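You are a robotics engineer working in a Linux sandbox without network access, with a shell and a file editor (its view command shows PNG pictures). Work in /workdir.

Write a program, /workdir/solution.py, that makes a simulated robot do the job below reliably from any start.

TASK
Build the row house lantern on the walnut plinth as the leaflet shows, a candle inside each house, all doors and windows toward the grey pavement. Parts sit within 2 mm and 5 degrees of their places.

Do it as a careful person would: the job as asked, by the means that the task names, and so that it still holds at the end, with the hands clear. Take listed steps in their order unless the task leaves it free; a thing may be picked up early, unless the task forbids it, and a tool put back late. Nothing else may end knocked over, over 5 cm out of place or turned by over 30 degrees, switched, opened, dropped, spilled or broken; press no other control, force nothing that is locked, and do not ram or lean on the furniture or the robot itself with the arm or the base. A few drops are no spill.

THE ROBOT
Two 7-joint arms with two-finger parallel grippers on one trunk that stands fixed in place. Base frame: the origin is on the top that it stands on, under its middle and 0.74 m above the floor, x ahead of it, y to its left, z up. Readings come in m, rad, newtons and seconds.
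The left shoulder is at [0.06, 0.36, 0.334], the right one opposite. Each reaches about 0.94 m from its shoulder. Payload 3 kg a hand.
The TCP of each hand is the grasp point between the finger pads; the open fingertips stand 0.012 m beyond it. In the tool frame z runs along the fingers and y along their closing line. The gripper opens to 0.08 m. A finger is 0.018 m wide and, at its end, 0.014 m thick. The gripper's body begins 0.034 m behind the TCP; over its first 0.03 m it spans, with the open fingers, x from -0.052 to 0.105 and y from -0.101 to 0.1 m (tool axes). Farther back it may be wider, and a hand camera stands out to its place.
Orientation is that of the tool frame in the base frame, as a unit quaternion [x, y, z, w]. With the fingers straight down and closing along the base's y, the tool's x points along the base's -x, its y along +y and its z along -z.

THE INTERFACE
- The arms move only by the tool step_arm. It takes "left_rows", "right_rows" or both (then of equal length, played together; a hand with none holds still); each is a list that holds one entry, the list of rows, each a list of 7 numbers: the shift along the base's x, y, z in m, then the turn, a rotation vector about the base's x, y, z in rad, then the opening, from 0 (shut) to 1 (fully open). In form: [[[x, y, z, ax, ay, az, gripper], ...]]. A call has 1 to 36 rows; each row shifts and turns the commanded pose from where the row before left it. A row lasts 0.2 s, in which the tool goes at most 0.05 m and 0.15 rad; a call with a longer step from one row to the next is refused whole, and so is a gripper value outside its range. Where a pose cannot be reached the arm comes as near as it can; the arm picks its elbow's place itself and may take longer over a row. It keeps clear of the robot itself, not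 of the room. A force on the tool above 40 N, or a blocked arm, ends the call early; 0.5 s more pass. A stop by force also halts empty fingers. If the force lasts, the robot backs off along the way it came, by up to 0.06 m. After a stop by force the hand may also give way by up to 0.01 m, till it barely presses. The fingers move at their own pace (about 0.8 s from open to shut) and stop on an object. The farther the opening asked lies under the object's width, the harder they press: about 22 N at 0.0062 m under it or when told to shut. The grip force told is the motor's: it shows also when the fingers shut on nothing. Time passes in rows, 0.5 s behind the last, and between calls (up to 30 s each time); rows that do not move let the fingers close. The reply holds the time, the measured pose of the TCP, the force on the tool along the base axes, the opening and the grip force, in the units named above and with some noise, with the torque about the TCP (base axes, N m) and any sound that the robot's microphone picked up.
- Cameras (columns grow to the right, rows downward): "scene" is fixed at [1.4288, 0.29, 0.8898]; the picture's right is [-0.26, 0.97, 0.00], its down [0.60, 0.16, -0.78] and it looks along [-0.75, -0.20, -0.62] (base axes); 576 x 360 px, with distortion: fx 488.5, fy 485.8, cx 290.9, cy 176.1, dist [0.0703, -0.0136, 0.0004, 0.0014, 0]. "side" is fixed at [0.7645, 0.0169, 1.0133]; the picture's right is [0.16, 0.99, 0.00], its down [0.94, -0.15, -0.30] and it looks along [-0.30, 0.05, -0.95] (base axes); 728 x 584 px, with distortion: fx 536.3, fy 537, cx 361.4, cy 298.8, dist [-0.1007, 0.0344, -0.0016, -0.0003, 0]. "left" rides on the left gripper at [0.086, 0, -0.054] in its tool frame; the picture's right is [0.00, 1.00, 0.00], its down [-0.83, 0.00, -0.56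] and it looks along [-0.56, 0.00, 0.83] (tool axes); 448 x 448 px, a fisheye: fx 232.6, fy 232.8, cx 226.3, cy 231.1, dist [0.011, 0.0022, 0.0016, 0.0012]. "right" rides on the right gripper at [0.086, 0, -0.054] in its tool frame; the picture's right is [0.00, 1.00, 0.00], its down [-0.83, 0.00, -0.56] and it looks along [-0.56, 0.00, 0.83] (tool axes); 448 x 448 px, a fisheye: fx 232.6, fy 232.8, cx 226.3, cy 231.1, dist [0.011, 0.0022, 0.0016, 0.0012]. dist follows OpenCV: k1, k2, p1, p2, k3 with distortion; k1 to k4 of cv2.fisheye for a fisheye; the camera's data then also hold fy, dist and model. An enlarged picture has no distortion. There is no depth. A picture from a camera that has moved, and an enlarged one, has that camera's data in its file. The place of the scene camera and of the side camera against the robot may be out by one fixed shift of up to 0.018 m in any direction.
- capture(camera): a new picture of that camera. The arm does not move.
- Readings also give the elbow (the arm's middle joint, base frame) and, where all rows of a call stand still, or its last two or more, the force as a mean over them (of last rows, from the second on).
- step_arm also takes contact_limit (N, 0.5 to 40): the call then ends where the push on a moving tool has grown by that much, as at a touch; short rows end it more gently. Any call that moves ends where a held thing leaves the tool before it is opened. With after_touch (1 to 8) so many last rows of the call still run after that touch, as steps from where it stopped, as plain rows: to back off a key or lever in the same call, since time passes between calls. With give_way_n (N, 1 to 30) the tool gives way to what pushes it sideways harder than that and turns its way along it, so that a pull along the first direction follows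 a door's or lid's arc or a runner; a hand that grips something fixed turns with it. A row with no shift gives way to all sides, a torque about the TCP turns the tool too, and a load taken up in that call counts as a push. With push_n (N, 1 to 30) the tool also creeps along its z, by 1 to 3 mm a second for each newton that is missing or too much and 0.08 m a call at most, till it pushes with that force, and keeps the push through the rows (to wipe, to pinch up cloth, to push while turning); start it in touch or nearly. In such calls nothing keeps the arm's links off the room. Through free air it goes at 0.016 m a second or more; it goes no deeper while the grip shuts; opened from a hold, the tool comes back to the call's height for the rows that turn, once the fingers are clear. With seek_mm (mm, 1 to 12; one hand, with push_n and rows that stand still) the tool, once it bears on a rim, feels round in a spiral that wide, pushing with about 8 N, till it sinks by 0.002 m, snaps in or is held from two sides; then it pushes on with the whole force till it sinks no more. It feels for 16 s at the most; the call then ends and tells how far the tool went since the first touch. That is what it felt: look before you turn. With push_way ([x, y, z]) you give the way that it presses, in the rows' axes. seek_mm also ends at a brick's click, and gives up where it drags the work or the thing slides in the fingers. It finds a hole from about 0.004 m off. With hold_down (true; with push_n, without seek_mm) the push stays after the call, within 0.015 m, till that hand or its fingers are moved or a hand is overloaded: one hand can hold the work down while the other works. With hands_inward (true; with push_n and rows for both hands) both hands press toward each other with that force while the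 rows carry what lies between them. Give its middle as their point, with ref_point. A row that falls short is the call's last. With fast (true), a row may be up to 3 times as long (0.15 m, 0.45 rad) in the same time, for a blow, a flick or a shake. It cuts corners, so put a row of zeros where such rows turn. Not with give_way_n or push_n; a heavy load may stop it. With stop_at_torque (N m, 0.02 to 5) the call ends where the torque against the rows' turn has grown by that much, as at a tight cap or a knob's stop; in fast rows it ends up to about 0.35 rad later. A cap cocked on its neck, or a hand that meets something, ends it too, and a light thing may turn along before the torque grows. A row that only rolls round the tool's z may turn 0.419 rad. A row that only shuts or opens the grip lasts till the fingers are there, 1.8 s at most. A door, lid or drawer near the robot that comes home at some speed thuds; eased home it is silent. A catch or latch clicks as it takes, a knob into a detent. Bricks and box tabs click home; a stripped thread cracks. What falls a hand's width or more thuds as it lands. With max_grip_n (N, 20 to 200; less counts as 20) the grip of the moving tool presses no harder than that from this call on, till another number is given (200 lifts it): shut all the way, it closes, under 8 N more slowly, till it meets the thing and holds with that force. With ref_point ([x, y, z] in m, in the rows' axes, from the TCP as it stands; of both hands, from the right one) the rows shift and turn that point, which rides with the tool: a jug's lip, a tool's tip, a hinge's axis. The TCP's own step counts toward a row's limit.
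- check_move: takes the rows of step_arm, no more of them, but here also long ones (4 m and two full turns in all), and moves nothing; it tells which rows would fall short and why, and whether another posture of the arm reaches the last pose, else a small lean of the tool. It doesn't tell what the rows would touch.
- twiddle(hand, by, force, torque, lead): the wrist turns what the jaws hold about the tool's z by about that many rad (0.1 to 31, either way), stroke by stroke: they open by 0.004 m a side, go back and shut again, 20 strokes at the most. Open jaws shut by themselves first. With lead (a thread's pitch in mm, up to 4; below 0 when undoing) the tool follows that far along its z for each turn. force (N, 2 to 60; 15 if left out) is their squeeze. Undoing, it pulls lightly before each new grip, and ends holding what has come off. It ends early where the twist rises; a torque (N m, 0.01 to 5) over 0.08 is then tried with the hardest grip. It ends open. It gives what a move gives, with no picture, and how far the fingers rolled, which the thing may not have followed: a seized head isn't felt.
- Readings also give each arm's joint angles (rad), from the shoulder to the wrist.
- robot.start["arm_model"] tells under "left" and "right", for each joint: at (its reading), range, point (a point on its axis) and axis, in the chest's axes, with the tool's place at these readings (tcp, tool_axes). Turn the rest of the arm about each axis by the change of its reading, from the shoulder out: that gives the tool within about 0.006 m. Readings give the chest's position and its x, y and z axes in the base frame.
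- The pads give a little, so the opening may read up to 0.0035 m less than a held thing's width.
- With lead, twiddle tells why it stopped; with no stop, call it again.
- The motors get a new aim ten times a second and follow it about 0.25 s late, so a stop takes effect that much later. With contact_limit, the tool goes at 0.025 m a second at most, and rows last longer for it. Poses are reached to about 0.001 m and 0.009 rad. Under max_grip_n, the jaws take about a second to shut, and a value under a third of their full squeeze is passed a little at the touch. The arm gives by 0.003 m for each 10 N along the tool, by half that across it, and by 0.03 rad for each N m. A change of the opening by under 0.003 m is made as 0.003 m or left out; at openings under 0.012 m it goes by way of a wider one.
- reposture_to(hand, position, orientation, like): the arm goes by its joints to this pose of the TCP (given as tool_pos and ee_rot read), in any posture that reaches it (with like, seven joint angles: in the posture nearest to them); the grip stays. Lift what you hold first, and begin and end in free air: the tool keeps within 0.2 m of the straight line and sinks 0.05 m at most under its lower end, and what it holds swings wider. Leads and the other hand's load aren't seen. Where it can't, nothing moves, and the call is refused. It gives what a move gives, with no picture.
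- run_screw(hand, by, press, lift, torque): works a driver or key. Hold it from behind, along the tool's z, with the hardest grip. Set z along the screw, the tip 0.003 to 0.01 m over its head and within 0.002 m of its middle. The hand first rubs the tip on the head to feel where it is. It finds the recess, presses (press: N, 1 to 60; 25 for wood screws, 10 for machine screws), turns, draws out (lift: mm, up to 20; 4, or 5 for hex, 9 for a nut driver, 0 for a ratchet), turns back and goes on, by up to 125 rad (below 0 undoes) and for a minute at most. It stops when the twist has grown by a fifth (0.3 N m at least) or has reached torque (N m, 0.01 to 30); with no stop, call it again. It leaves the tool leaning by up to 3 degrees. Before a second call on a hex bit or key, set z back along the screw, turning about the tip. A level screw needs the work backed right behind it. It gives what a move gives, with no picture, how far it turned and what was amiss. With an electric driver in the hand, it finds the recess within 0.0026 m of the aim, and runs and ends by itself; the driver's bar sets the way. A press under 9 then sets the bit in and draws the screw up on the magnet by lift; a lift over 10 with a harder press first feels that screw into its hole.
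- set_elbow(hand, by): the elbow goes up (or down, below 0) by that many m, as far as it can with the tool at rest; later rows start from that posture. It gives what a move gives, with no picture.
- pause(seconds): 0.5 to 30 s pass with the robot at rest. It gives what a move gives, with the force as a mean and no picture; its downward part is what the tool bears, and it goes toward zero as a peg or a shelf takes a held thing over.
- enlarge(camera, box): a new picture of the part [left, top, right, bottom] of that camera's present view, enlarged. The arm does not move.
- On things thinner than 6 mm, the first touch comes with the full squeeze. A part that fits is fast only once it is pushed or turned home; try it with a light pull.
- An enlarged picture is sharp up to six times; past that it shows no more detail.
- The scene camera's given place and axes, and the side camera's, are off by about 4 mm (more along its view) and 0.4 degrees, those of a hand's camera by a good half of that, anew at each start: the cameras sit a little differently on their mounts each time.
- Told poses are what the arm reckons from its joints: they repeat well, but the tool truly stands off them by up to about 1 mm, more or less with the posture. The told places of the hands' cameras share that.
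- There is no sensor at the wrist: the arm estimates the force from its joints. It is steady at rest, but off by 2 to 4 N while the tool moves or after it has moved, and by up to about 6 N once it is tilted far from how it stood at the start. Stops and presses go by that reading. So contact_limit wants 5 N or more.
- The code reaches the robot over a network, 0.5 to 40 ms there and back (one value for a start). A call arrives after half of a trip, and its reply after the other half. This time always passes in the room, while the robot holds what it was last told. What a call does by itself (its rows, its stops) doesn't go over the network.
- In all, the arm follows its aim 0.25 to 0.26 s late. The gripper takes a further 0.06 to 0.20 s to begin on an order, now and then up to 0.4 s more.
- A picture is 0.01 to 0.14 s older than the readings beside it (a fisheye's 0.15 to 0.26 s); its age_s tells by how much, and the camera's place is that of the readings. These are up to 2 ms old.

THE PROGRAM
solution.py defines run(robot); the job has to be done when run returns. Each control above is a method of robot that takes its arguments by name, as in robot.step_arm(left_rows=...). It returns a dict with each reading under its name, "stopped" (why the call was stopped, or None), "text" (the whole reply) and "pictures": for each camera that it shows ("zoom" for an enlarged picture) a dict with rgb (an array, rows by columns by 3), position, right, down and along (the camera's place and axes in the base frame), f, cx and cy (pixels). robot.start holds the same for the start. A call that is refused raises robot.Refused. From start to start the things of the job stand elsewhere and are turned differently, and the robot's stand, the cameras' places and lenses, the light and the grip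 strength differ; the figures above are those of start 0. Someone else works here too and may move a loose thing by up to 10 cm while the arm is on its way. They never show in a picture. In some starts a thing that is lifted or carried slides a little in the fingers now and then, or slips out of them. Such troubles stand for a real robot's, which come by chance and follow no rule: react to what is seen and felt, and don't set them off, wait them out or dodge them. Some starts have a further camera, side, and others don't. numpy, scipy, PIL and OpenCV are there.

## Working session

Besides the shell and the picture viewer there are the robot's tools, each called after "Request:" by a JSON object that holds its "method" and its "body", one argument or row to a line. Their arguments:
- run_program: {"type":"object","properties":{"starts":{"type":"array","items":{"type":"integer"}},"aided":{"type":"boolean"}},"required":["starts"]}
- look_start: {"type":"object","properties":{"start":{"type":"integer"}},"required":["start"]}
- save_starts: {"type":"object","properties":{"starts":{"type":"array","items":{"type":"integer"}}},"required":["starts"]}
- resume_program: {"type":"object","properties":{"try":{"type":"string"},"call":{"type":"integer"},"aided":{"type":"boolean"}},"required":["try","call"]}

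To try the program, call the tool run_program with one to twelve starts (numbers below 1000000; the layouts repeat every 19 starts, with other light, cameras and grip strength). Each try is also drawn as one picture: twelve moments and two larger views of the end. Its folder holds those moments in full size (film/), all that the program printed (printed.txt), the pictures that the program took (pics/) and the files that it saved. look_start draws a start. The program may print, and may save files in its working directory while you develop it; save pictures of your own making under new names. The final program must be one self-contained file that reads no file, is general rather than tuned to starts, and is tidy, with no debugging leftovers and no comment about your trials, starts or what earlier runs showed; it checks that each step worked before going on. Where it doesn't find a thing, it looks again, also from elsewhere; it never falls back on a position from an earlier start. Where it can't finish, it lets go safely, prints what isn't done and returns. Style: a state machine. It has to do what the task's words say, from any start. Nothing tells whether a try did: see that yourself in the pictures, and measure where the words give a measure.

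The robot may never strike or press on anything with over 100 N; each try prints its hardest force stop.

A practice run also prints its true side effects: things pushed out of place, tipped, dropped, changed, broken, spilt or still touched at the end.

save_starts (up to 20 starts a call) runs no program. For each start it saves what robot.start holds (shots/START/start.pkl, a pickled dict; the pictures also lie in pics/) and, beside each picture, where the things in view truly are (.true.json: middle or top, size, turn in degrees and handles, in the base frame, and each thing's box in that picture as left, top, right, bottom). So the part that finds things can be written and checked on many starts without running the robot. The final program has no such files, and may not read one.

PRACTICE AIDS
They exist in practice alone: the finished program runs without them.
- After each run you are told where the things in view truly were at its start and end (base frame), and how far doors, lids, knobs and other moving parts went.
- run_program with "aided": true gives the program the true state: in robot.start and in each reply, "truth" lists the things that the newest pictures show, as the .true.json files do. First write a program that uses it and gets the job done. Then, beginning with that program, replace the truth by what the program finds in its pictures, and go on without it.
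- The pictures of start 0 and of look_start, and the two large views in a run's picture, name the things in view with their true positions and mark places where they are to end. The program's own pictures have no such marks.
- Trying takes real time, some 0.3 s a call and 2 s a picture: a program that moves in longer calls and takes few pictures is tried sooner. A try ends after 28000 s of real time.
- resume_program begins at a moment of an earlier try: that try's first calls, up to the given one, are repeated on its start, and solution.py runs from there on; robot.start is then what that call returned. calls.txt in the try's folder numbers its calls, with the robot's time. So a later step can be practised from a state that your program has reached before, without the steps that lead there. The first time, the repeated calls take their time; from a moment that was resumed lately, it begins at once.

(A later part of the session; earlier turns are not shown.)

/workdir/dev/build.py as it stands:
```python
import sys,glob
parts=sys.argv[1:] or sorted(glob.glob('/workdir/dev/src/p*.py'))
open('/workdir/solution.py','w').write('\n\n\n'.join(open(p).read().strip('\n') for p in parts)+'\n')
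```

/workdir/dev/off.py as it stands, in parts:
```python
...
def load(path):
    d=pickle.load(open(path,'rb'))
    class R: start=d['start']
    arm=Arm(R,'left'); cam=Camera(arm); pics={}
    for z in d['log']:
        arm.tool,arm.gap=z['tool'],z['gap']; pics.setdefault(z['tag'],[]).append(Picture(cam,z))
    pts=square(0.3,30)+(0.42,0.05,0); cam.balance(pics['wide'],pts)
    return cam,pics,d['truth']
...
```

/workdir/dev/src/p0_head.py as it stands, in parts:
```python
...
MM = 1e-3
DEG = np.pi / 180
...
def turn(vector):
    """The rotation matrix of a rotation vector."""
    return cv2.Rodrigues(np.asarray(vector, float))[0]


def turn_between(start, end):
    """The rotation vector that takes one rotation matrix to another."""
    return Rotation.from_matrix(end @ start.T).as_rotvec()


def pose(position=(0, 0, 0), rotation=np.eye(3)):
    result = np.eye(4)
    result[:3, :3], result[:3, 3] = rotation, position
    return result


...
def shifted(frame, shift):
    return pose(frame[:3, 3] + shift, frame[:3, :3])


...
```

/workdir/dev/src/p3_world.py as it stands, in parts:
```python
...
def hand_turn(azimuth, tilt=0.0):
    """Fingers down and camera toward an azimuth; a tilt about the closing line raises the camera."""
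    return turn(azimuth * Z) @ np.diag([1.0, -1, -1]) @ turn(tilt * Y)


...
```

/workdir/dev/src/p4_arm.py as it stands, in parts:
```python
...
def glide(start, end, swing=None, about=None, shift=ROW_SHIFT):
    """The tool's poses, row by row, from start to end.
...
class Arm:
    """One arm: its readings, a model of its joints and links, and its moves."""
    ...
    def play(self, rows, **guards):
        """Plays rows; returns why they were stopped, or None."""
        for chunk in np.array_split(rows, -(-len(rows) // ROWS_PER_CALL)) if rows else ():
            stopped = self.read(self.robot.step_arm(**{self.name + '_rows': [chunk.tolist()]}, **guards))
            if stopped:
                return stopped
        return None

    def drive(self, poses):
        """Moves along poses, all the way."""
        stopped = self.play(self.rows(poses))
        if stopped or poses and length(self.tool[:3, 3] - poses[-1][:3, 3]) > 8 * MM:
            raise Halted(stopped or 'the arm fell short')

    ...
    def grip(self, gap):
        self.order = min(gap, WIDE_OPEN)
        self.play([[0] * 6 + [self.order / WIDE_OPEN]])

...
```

```bash
cd /workdir/dev; cat > t_track2.py <<'E'
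from off import *
d=pickle.load(open(sys.argv[1]+'/calls.pkl','rb'))
def tool(r): return pose(r['left_tool_pos'],Rotation.from_quat(r['left_ee_rot']).as_matrix())
prev=tool(d['start']); seq=[]; cmd=prev.copy()
for i,(n,kw,r,t) in enumerate(d['log']):
    if not isinstance(r,dict) or 'left_tool_pos' not in r: continue
    now=tool(r)
    if n=='step_arm' and 'left_rows' in kw:
        rows=np.array(kw['left_rows'][0]); R=prev[:3,:3]
        for w in rows[:,3:6]: R=turn(w)@R
        e=(now[:3,3]-prev[:3,3]-rows[:,:3].sum(0))*1e3; a=turn_between(R,now[:3,:3])/DEG
        k='grip' if len(rows)==1 and not rows[0,:6].any() else ('fine' if np.abs(rows[:,:3]).max()<.0016 else 'feel') if 'contact_limit' in kw else 'drive'
        seq.append((i+1,k,e,a,r['stopped'],len(rows),rows[:,:3].sum(0)))
        if abs(e[2])>5 and not r['stopped']: print('outlier',i+1,k,e,len(rows),r['text'][-300:])
    elif n=='pause': seq.append((i+1,'pause',(now-prev)[:3,3]*1e3,turn_between(prev[:3,:3],now[:3,:3])/DEG,None,0,np.zeros(3)))
    prev=now
import collections; C=collections.defaultdict(list)
for a,b in zip(seq,seq[1:]):
    if np.abs(a[2][:2]).max()<2 and np.abs(b[2][:2]).max()<2: C[a[1],b[1]].append(np.r_[a[2][:2],b[2][:2]])
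for k,v in C.items():
    v=np.array(v); x,y=v[:,:2].ravel(),v[:,2:].ravel()
    if len(v)>15: print(k,len(v),'sd %.2f %.2f corr %.2f'%(x.std(),y.std(),np.corrcoef(x,y)[0,1]))
for s in seq[60:100]: print(s[0],s[1],s[2].round(1),s[3].round(2),'S' if s[4] else '',s[5],(s[6]*1e3).round(1))
E
python3 t_track2.py ../runs/014_start0
```

```text
outlier 1366 drive [ -2.8   0.4 -78.7] 6 _grasp_force: 0.1
right_joint angles: [-1.815, 0.269, -0.122, 1.552, 0.033, 1.319, -0.021]
right_elbow: [0.0109, -0.5151, 0.6169]
left joints allow a turn about the tool's z of: [0.524, -5.236]
chest position: [-0.0002, -0.0001, 0.3342]
chest axes: [[1.0, 0.0, 0.0], [0.0, 1.0, 0.0], [0.0, 0.0, 1.0]]
outlier 1457 drive [ -2.2   1.  -67.7] 6 ht_grasp_force: 0.1
right_joint angles: [-1.81, 0.269, -0.127, 1.552, 0.035, 1.319, -0.023]
right_elbow: [0.0111, -0.5159, 0.617]
left joints allow a turn about the tool's z of: [0.524, -5.236]
chest position: [-0.0002, -0.0001, 0.3342]
chest axes: [[1.0, 0.0, 0.0], [0.0, 1.0, 0.0], [0.0, 0.0, 1.0]]
('drive', 'pause') 230 sd 0.42 0.20 corr -0.41
('pause', 'drive') 181 sd 0.18 0.42 corr -0.02
('drive', 'drive') 66 sd 0.44 0.45 corr -0.21
('pause', 'grip') 47 sd 0.23 0.10 corr -0.11
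('grip', 'drive') 151 sd 0.16 0.41 corr -0.11
('drive', 'feel') 101 sd 0.43 0.39 corr -0.51
('feel', 'fine') 101 sd 0.39 0.41 corr -0.18
('fine', 'grip') 100 sd 0.41 0.18 corr -0.40
131 drive [ 0.2 -0.6 -0.2] [ 0.03 -0.12 -0.23]  3 [ 0.7  0.  -8.8]
132 feel [0.1 0.7 0.5] [-0.09 -0.14  0.37]  9 [ -0.2   0.6 -68.3]
133 fine [0.6 0.1 0.3] [0.18 0.27 0.01]  5 [-0.1 -0.7 -3.5]
134 grip [0. 0. 0.] [0. 0. 0.]  1 [0. 0. 0.]
137 drive [-0.6 -0.8 -0.3] [-0.05 -0.1  -0.26]  20 [-332.6 -235.6   70.7]
138 pause [ 0.   0.1 -0.2] [0. 0. 0.]  0 [0. 0. 0.]
142 drive [-0.2  0.  -0.3] [-0.05  0.16 -0.01]  7 [ 32.5 -34.1   9.4]
143 feel [0.4 0.2 0.3] [-0.1   0.05  0.1 ]  8 [  0.2  -0.  -57.6]
144 fine [ 0.6 -0.4  2.4] [ 0.01  0.01 -0.01]  11 [ -0.4  -0.2 -13.3]
145 grip [-0.2  0.  -0.1] [-0.1   0.05 -0.  ]  1 [0. 0. 0.]
146 drive [-0.3  0.8 -3.1] [0. 0. 0.]  4 [ 0.  0. 60.]
148 drive [-0.2 -0.5  1.3] [ 0.16 -0.32 -0.05]  8 [ 34.2 -37.7  81.5]
149 pause [-0.1  0.2 -0.4] [0. 0. 0.]  0 [0. 0. 0.]
153 grip [0. 0. 0.] [0. 0. 0.]  1 [0. 0. 0.]
155 drive [0.7 0.  0.1] [-0.06  0.15 -0.01]  4 [-33.9  37.5 -59.3]
156 pause [-0.1  0.1 -0.2] [0. 0. 0.]  0 [0. 0. 0.]
158 drive [-0.1 -0.1 -0.3] [ 0.09  0.21 -0.01]  3 [ -0.4  -0.  -19.7]
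159 feel [-0.3  0.   0.4] [ 0.11 -0.31 -0.05]  8 [  0.1   0.1 -56.6]
160 fine [-0.2  0.  -0.3] [ 0.04  0.1  -0.05]  5 [ 0.3 -0.  -3.4]
161 grip [0.  0.  0.1] [0. 0. 0.]  1 [0. 0. 0.]
164 drive [0.6 0.3 0.4] [ 0.05  0.1  -0.05]  11 [-31.5  34.5  59.6]
165 pause [ 0.1 -0.1  0.2] [0. 0. 0.]  0 [0. 0. 0.]
169 drive [-0.9 -0.7 -0.1] [-0.03  0.1  -0.01]  7 [ 30.4 -34.2   8.4]
170 feel [ 0.3  0.5 -0. ] [ 0.14 -0.35  0.1 ]  8 [  0.9   0.7 -57.8]
171 fine [ 0.6 -0.2  2.2] [-0.14  0.15  0.1 ] S 11 [ -0.3  -0.5 -13. ]
172 grip [0.1 0.  0. ] [0. 0. 0.]  1 [0. 0. 0.]
173 drive [-0.8 -0.3 -0.4] [0. 0. 0.]  4 [ 0.  0. 60.]
175 drive [ 0.3 -0.3  0.6] [-0.15 -0.18  0.  ]  8 [ 34.6 -37.1  78.9]
176 pause [0.4 0.2 0.2] [0. 0. 0.]  0 [0. 0. 0.]
180 grip [0. 0. 0.] [0. 0. 0.]  1 [0. 0. 0.]
182 drive [-0.6  0.2 -0.1] [-0.01  0.25  0.1 ]  4 [-34.4  37.3 -59. ]
183 pause [0.1 0.  0. ] [ 0.15  0.06 -0.  ]  0 [0. 0. 0.]
185 drive [-0.1  0.  -0. ] [-0.2  -0.17  0.1 ]  3 [  0.8  -0.3 -20. ]
186 feel [ 0.2 -0.1 -0.3] [ 0.21 -0.1   0.1 ]  8 [  0.1  -0.  -56.7]
187 fine [-0.   0.1  0.2] [-0.31 -0.12 -0.41]  4 [-0.2  0.1 -2.7]
188 grip [ 0.1 -0.1  0.1] [0. 0. 0.]  1 [0. 0. 0.]
191 drive [ 0.1 -0.3 -0.4] [0.04 0.36 0.1 ]  11 [-32.3  34.6  59. ]
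192 pause [0.1 0.1 0.2] [0. 0. 0.]  0 [0. 0. 0.]
196 drive [ 0.4 -0.1 -0.8] [-0.05 -0.03  0.1 ]  7 [ 30.9 -34.2   9.8]
197 feel [-0.5  0.7  0.9] [-0.05 -0.03  0.1 ]  8 [ -0.4   0.1 -57.3]
```

```bash
cd /workdir/dev; python3 - <<'E'
import pickle
d=pickle.load(open('/workdir/runs/014_start0/calls.pkl','rb'))
for i in range(1375,1380): n,kw,r,t=d['log'][i]; print(i+1,n,(r.get('stopped') or '')[:60],r.get('left_tool_pos'),r.get('left_contact_force'),r.get('left_joint angles'))
print(d['log'][76][2]['pictures'])
E
cat > x_trim.py <<'E'
def run(robot):
    np.set_printoptions(precision=2,suppress=True,linewidth=200)
    L=Arm(robot,'left'); rng=np.random.default_rng(0)
    L.drive(glide(L.tool,pose((.5,.1,.27),L.tool[:3,:3])))
    for k in range(12):
        t=pose((.5+rng.uniform(-.05,.05),.05+rng.uniform(-.05,.05),.2),hand_turn(rng.uniform(-1,.5)))
        L.drive(glide(L.tool,shifted(t,.05*Z))); L.play(L.rows(glide(L.tool,t,shift=10*MM)),contact_limit=7)
        out=[(L.tool-t)[:2,3]*1e3]
        gain=(1,.6)[k%2]
        for i in range(5):
            row=[*(gain*(t-L.tool)[:2,3]),0,0,0,0,1]
            L.play([row] if k<6 else [row,[0]*6+[1],[0]*6+[1]]); out.append((L.tool-t)[:2,3]*1e3)
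        L.grip(.07); out.append((L.tool-t)[:2,3]*1e3); L.order=.08
        print(gain,*out)
E
python3 build.py src/p[0-7]*.py x_trim.py
```

```text
1376 step_arm  [0.7842, 0.1674, 0.097] [1.1, 0.2, -0.2] [-0.056, 0.983, 0.463, 1.258, -0.456, 1.005, -3.512]
1377 step_arm  [0.7829, 0.1683, 0.0239] [0.3, -1.1, 2.6] [-0.031, 1.11, 0.426, 1.215, -0.489, 0.913, -3.496]
1378 step_arm stopped in row 5 (left hand): the force on the tool changed  [0.7828, 0.1686, 0.0238] [0.1, -0.2, 1.7] [-0.031, 1.11, 0.426, 1.215, -0.489, 0.915, -3.496]
1379 step_arm  [0.7828, 0.1679, 0.2897] [0.2, -0.5, 0.0] [-0.075, 0.771, 0.543, 1.129, -0.38, 1.335, -3.552]
1380 step_arm  [0.5436, 0.2332, 0.4204] [0.3, -2.1, -1.9] [-1.681, 0.426, 2.107, 2.042, -0.374, 1.344, -3.423]
{'zoom': {'position': array([ 0.5637, -0.0522,  0.1513]), 'right': array([-0.5827, -0.8127, -0.0063]), 'down': array([-0.6722,  0.4776,  0.5658]), 'along': array([-0.4568,  0.3339, -0.8246]), 'f': 452.6, 'cx': 227.4, 'cy': 2.0, 'age_s': 0.251}}
```

Request:
{"method": "run_program", "body": {
  "starts": [0]
}}

```text
start 0: the program crashed; ended at 17 s after 10 calls; force stops 0; side effects: none; picture: runs/015_start0/film.png
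truly, at the start (base frame, m): walnut plinth middle [0.474, -0.014, 0.013], turned 170.0 degrees; battery candle middle [0.521, 0.21, 0.021], turned 43.0 degrees; red ground floor piece middle [0.288, -0.226, 0.029], turned 53.0 degrees; red upper floor piece middle [0.337, -0.159, 0.026], turned 52.0 degrees; gable roof piece middle [0.634, 0.097, 0.023], turned 46.0 degrees; battery candle middle [0.488, 0.301, 0.016], turned -175.0 degrees; teal ground floor piece middle [0.174, -0.244, 0.029], turned 51.0 degrees; teal upper floor piece middle [0.209, -0.064, 0.026], turned 50.0 degrees; teal upper floor piece middle [0.16, -0.13, 0.026], turned 55.0 degrees; flat roof piece middle [0.273, -0.112, 0.017], turned 52.0 degrees; chimney pot middle [0.572, 0.218, 0.016], turned -72.0 degrees; battery candle middle [0.717, 0.259, 0.021], turned 103.0 degrees; yellow ground floor piece middle [0.224, -0.178, 0.029], turned 53.0 degrees; yellow upper floor piece middle [0.578, 0.153, 0.026], turned 47.0 degrees; mansard roof piece middle [0.11, -0.197, 0.023], turned 53.0 degrees; chimney pot middle [0.782, 0.168, 0.011], turned -162.0 degrees
truly, at the end (base frame, m): walnut plinth middle [0.474, -0.014, 0.013], turned 170.0 degrees; battery candle middle [0.521, 0.21, 0.021], turned 43.0 degrees; red ground floor piece middle [0.288, -0.226, 0.029], turned 53.0 degrees; red upper floor piece middle [0.337, -0.159, 0.026], turned 52.0 degrees; gable roof piece middle [0.634, 0.097, 0.023], turned 46.0 degrees; battery candle middle [0.488, 0.301, 0.016], turned -175.0 degrees; teal ground floor piece middle [0.174, -0.244, 0.029], turned 51.0 degrees; teal upper floor piece middle [0.209, -0.064, 0.026], turned 50.0 degrees; teal upper floor piece middle [0.16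, -0.13, 0.026], turned 55.0 degrees; flat roof piece middle [0.273, -0.112, 0.017], turned 52.0 degrees; chimney pot middle [0.572, 0.218, 0.016], turned -72.0 degrees; battery candle middle [0.717, 0.259, 0.021], turned 103.0 degrees; yellow ground floor piece middle [0.224, -0.178, 0.029], turned 53.0 degrees; yellow upper floor piece middle [0.578, 0.153, 0.026], turned 47.0 degrees; mansard roof piece middle [0.11, -0.197, 0.023], turned 53.0 degrees; chimney pot middle [0.782, 0.168, 0.011], turned -162.0 degrees
1 [-0.1   0.42] [-0.1   0.42] [ 0.   -0.68] [ 0.1  -0.08] [ 0.1  -0.08] [ 0.1  -0.08] [ 0.1  -0.08]
Traceback (most recent call last):
  File "solution.py", line 1417, in run
    L.drive(glide(L.tool,shifted(t,.05*Z))); L.play(L.rows(glide(L.tool,t,shift=10*MM)),contact_limit=7)
    ~~~~~~~^^^^^^^^^^^^^^^^^^^^^^^^^^^^^^^^
  File "solution.py", line 674, in drive
    raise Halted(stopped or 'the arm fell short')
<run_path>.Halted: stopped in row 2 (left hand): the arm was blocked; the commanded pose is now the measured one
```

```bash
cd /workdir/dev; sed -i "s/L=Arm(robot,'left'); rng/Arm(robot,'right').stand(-110*DEG); L=Arm(robot,'left'); rng/; s/.05+rng.uniform(-.05,.05),.2)/-.03+rng.uniform(-.05,.05),.15)/" x_trim.py; python3 build.py src/p[0-7]*.py x_trim.py
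```

```text
(no output)
```

Request:
{"method": "run_program", "body": {
  "starts": [0]
}}

```text
start 0: the program crashed; ended at 16 s after 6 calls; force stops 0; side effects: none; picture: runs/016_start0/film.png
truly, at the start (base frame, m): walnut plinth middle [0.474, -0.014, 0.013], turned 170.0 degrees; battery candle middle [0.521, 0.21, 0.021], turned 43.0 degrees; red ground floor piece middle [0.288, -0.226, 0.029], turned 53.0 degrees; red upper floor piece middle [0.337, -0.159, 0.026], turned 52.0 degrees; gable roof piece middle [0.634, 0.097, 0.023], turned 46.0 degrees; battery candle middle [0.488, 0.301, 0.016], turned -175.0 degrees; teal ground floor piece middle [0.174, -0.244, 0.029], turned 51.0 degrees; teal upper floor piece middle [0.209, -0.064, 0.026], turned 50.0 degrees; teal upper floor piece middle [0.16, -0.13, 0.026], turned 55.0 degrees; flat roof piece middle [0.273, -0.112, 0.017], turned 52.0 degrees; chimney pot middle [0.572, 0.218, 0.016], turned -72.0 degrees; battery candle middle [0.717, 0.259, 0.021], turned 103.0 degrees; yellow ground floor piece middle [0.224, -0.178, 0.029], turned 53.0 degrees; yellow upper floor piece middle [0.578, 0.153, 0.026], turned 47.0 degrees; mansard roof piece middle [0.11, -0.197, 0.023], turned 53.0 degrees; chimney pot middle [0.782, 0.168, 0.011], turned -162.0 degrees
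truly, at the end (base frame, m): walnut plinth middle [0.474, -0.014, 0.013], turned 170.0 degrees; battery candle middle [0.521, 0.21, 0.021], turned 43.0 degrees; red ground floor piece middle [0.288, -0.226, 0.029], turned 53.0 degrees; red upper floor piece middle [0.337, -0.159, 0.026], turned 52.0 degrees; gable roof piece middle [0.634, 0.097, 0.023], turned 46.0 degrees; battery candle middle [0.488, 0.301, 0.016], turned -175.0 degrees; teal ground floor piece middle [0.174, -0.244, 0.029], turned 51.0 degrees; teal upper floor piece middle [0.209, -0.064, 0.026], turned 50.0 degrees; teal upper floor piece middle [0.16, -0.13, 0.026], turned 55.0 degrees; flat roof piece middle [0.273, -0.112, 0.017], turned 52.0 degrees; chimney pot middle [0.572, 0.218, 0.016], turned -72.0 degrees; battery candle middle [0.717, 0.259, 0.021], turned 103.0 degrees; yellow ground floor piece middle [0.224, -0.178, 0.029], turned 53.0 degrees; yellow upper floor piece middle [0.578, 0.153, 0.026], turned 47.0 degrees; mansard roof piece middle [0.11, -0.197, 0.023], turned 53.0 degrees; chimney pot middle [0.782, 0.168, 0.011], turned -162.0 degrees
Traceback (most recent call last):
  File "solution.py", line 1417, in run
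    L.drive(glide(L.tool,shifted(t,.05*Z))); L.play(L.rows(glide(L.tool,t,shift=10*MM)),contact_limit=7)
    ~~~~~~~^^^^^^^^^^^^^^^^^^^^^^^^^^^^^^^^
  File "solution.py", line 674, in drive
    raise Halted(stopped or 'the arm fell short')
<run_path>.Halted: the arm fell short
```

```bash
cd /workdir/dev; sed -i "s/L.drive(glide(L.tool,shifted(t,.05\*Z)));/L.drive(L.route(L.joints,L.tool,shifted(t,.05*Z),[MAST],.08).poses);/" x_trim.py; python3 build.py src/p[0-7]*.py x_trim.py
```

```text
(no output)
```

Request:
{"method": "run_program", "body": {
  "starts": [0]
}}

```text
start 0: the program ran to its end; ended at 142 s after 101 calls; force stops 0; side effects: none; picture: runs/017_start0/film.png
truly, at the start (base frame, m): walnut plinth middle [0.474, -0.014, 0.013], turned 170.0 degrees; battery candle middle [0.521, 0.21, 0.021], turned 43.0 degrees; red ground floor piece middle [0.288, -0.226, 0.029], turned 53.0 degrees; red upper floor piece middle [0.337, -0.159, 0.026], turned 52.0 degrees; gable roof piece middle [0.634, 0.097, 0.023], turned 46.0 degrees; battery candle middle [0.488, 0.301, 0.016], turned -175.0 degrees; teal ground floor piece middle [0.174, -0.244, 0.029], turned 51.0 degrees; teal upper floor piece middle [0.209, -0.064, 0.026], turned 50.0 degrees; teal upper floor piece middle [0.16, -0.13, 0.026], turned 55.0 degrees; flat roof piece middle [0.273, -0.112, 0.017], turned 52.0 degrees; chimney pot middle [0.572, 0.218, 0.016], turned -72.0 degrees; battery candle middle [0.717, 0.259, 0.021], turned 103.0 degrees; yellow ground floor piece middle [0.224, -0.178, 0.029], turned 53.0 degrees; yellow upper floor piece middle [0.578, 0.153, 0.026], turned 47.0 degrees; mansard roof piece middle [0.11, -0.197, 0.023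], turned 53.0 degrees; chimney pot middle [0.782, 0.168, 0.011], turned -162.0 degrees
truly, at the end (base frame, m): walnut plinth middle [0.474, -0.014, 0.013], turned 170.0 degrees; battery candle middle [0.521, 0.21, 0.021], turned 43.0 degrees; red ground floor piece middle [0.288, -0.226, 0.029], turned 53.0 degrees; red upper floor piece middle [0.337, -0.159, 0.026], turned 52.0 degrees; gable roof piece middle [0.634, 0.097, 0.023], turned 46.0 degrees; battery candle middle [0.488, 0.301, 0.016], turned -175.0 degrees; teal ground floor piece middle [0.174, -0.244, 0.029], turned 51.0 degrees; teal upper floor piece middle [0.209, -0.064, 0.026], turned 50.0 degrees; teal upper floor piece middle [0.16, -0.13, 0.026], turned 55.0 degrees; flat roof piece middle [0.273, -0.112, 0.017], turned 52.0 degrees; chimney pot middle [0.572, 0.218, 0.016], turned -72.0 degrees; battery candle middle [0.717, 0.259, 0.021], turned 103.0 degrees; yellow ground floor piece middle [0.224, -0.178, 0.029], turned 53.0 degrees; yellow upper floor piece middle [0.578, 0.153, 0.026], turned 47.0 degrees; mansard roof piece middle [0.11, -0.197, 0.023], turned 53.0 degrees; chimney pot middle [0.782, 0.168, 0.011], turned -162.0 degrees
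1 [ 0.2  -0.58] [-0.2   0.42] [-0.1   0.32] [ 0.3  -0.58] [-0.2   0.42] [ 0.3  -0.78] [ 0.3  -0.78]
0.6 [-0.25  0.27] [-0.15  0.37] [-0.15  0.37] [ 0.25 -0.53] [ 0.15 -0.53] [-0.35  0.57] [-0.35  0.57]
1 [-0.26 -0.05] [0.74 0.25] [-0.16 -0.05] [-0.16 -0.05] [-0.16 -0.05] [-0.16 -0.05] [ 0.24 -0.05]
0.6 [-0.41 -0.49] [-0.41 -0.39] [0.19 0.41] [-0.11  0.01] [-0.11  0.01] [-0.11  0.01] [-0.11  0.01]
1 [0.76 0.14] [-0.44  0.04] [-0.24  0.14] [-0.34  0.14] [0.56 0.34] [-0.34 -0.06] [-0.34 -0.06]
0.6 [0.13 0.48] [-0.47  0.08] [0.43 0.28] [-0.47 -1.12] [0.43 0.38] [0.43 0.28] [-0.07  0.38]
1 [-0.17 -0.77] [-0.37  0.23] [0.53 0.33] [-0.27  0.13] [-0.27  0.13] [ 1.03 -0.47] [ 1.03 -0.47]
0.6 [0.27 0.04] [0.27 0.14] [0.27 0.14] [0.27 0.14] [-0.83  0.04] [0.27 0.44] [0.27 0.44]
1 [ 0.36 -0.27] [0.06 0.23] [0.06 0.33] [0.06 0.33] [-0.14 -0.27] [-0.14 -0.27] [-0.14 -0.27]
0.6 [ 0.12 -0.05] [ 0.12 -0.05] [ 0.12 -0.05] [-0.78 -0.55] [ 0.12 -0.15] [ 0.22 -0.15] [ 0.22 -0.05]
1 [-0.14 -0.19] [-0.14 -0.09] [-0.14 -0.09] [-0.14 -0.09] [-0.14 -0.09] [-0.14 -0.09] [0.76 0.01]
0.6 [-0.25 -0.34] [-0.25 -0.24] [-0.25 -0.24] [-0.25 -0.24] [-0.25 -0.24] [-0.25 -0.24] [0.85 0.06]
```

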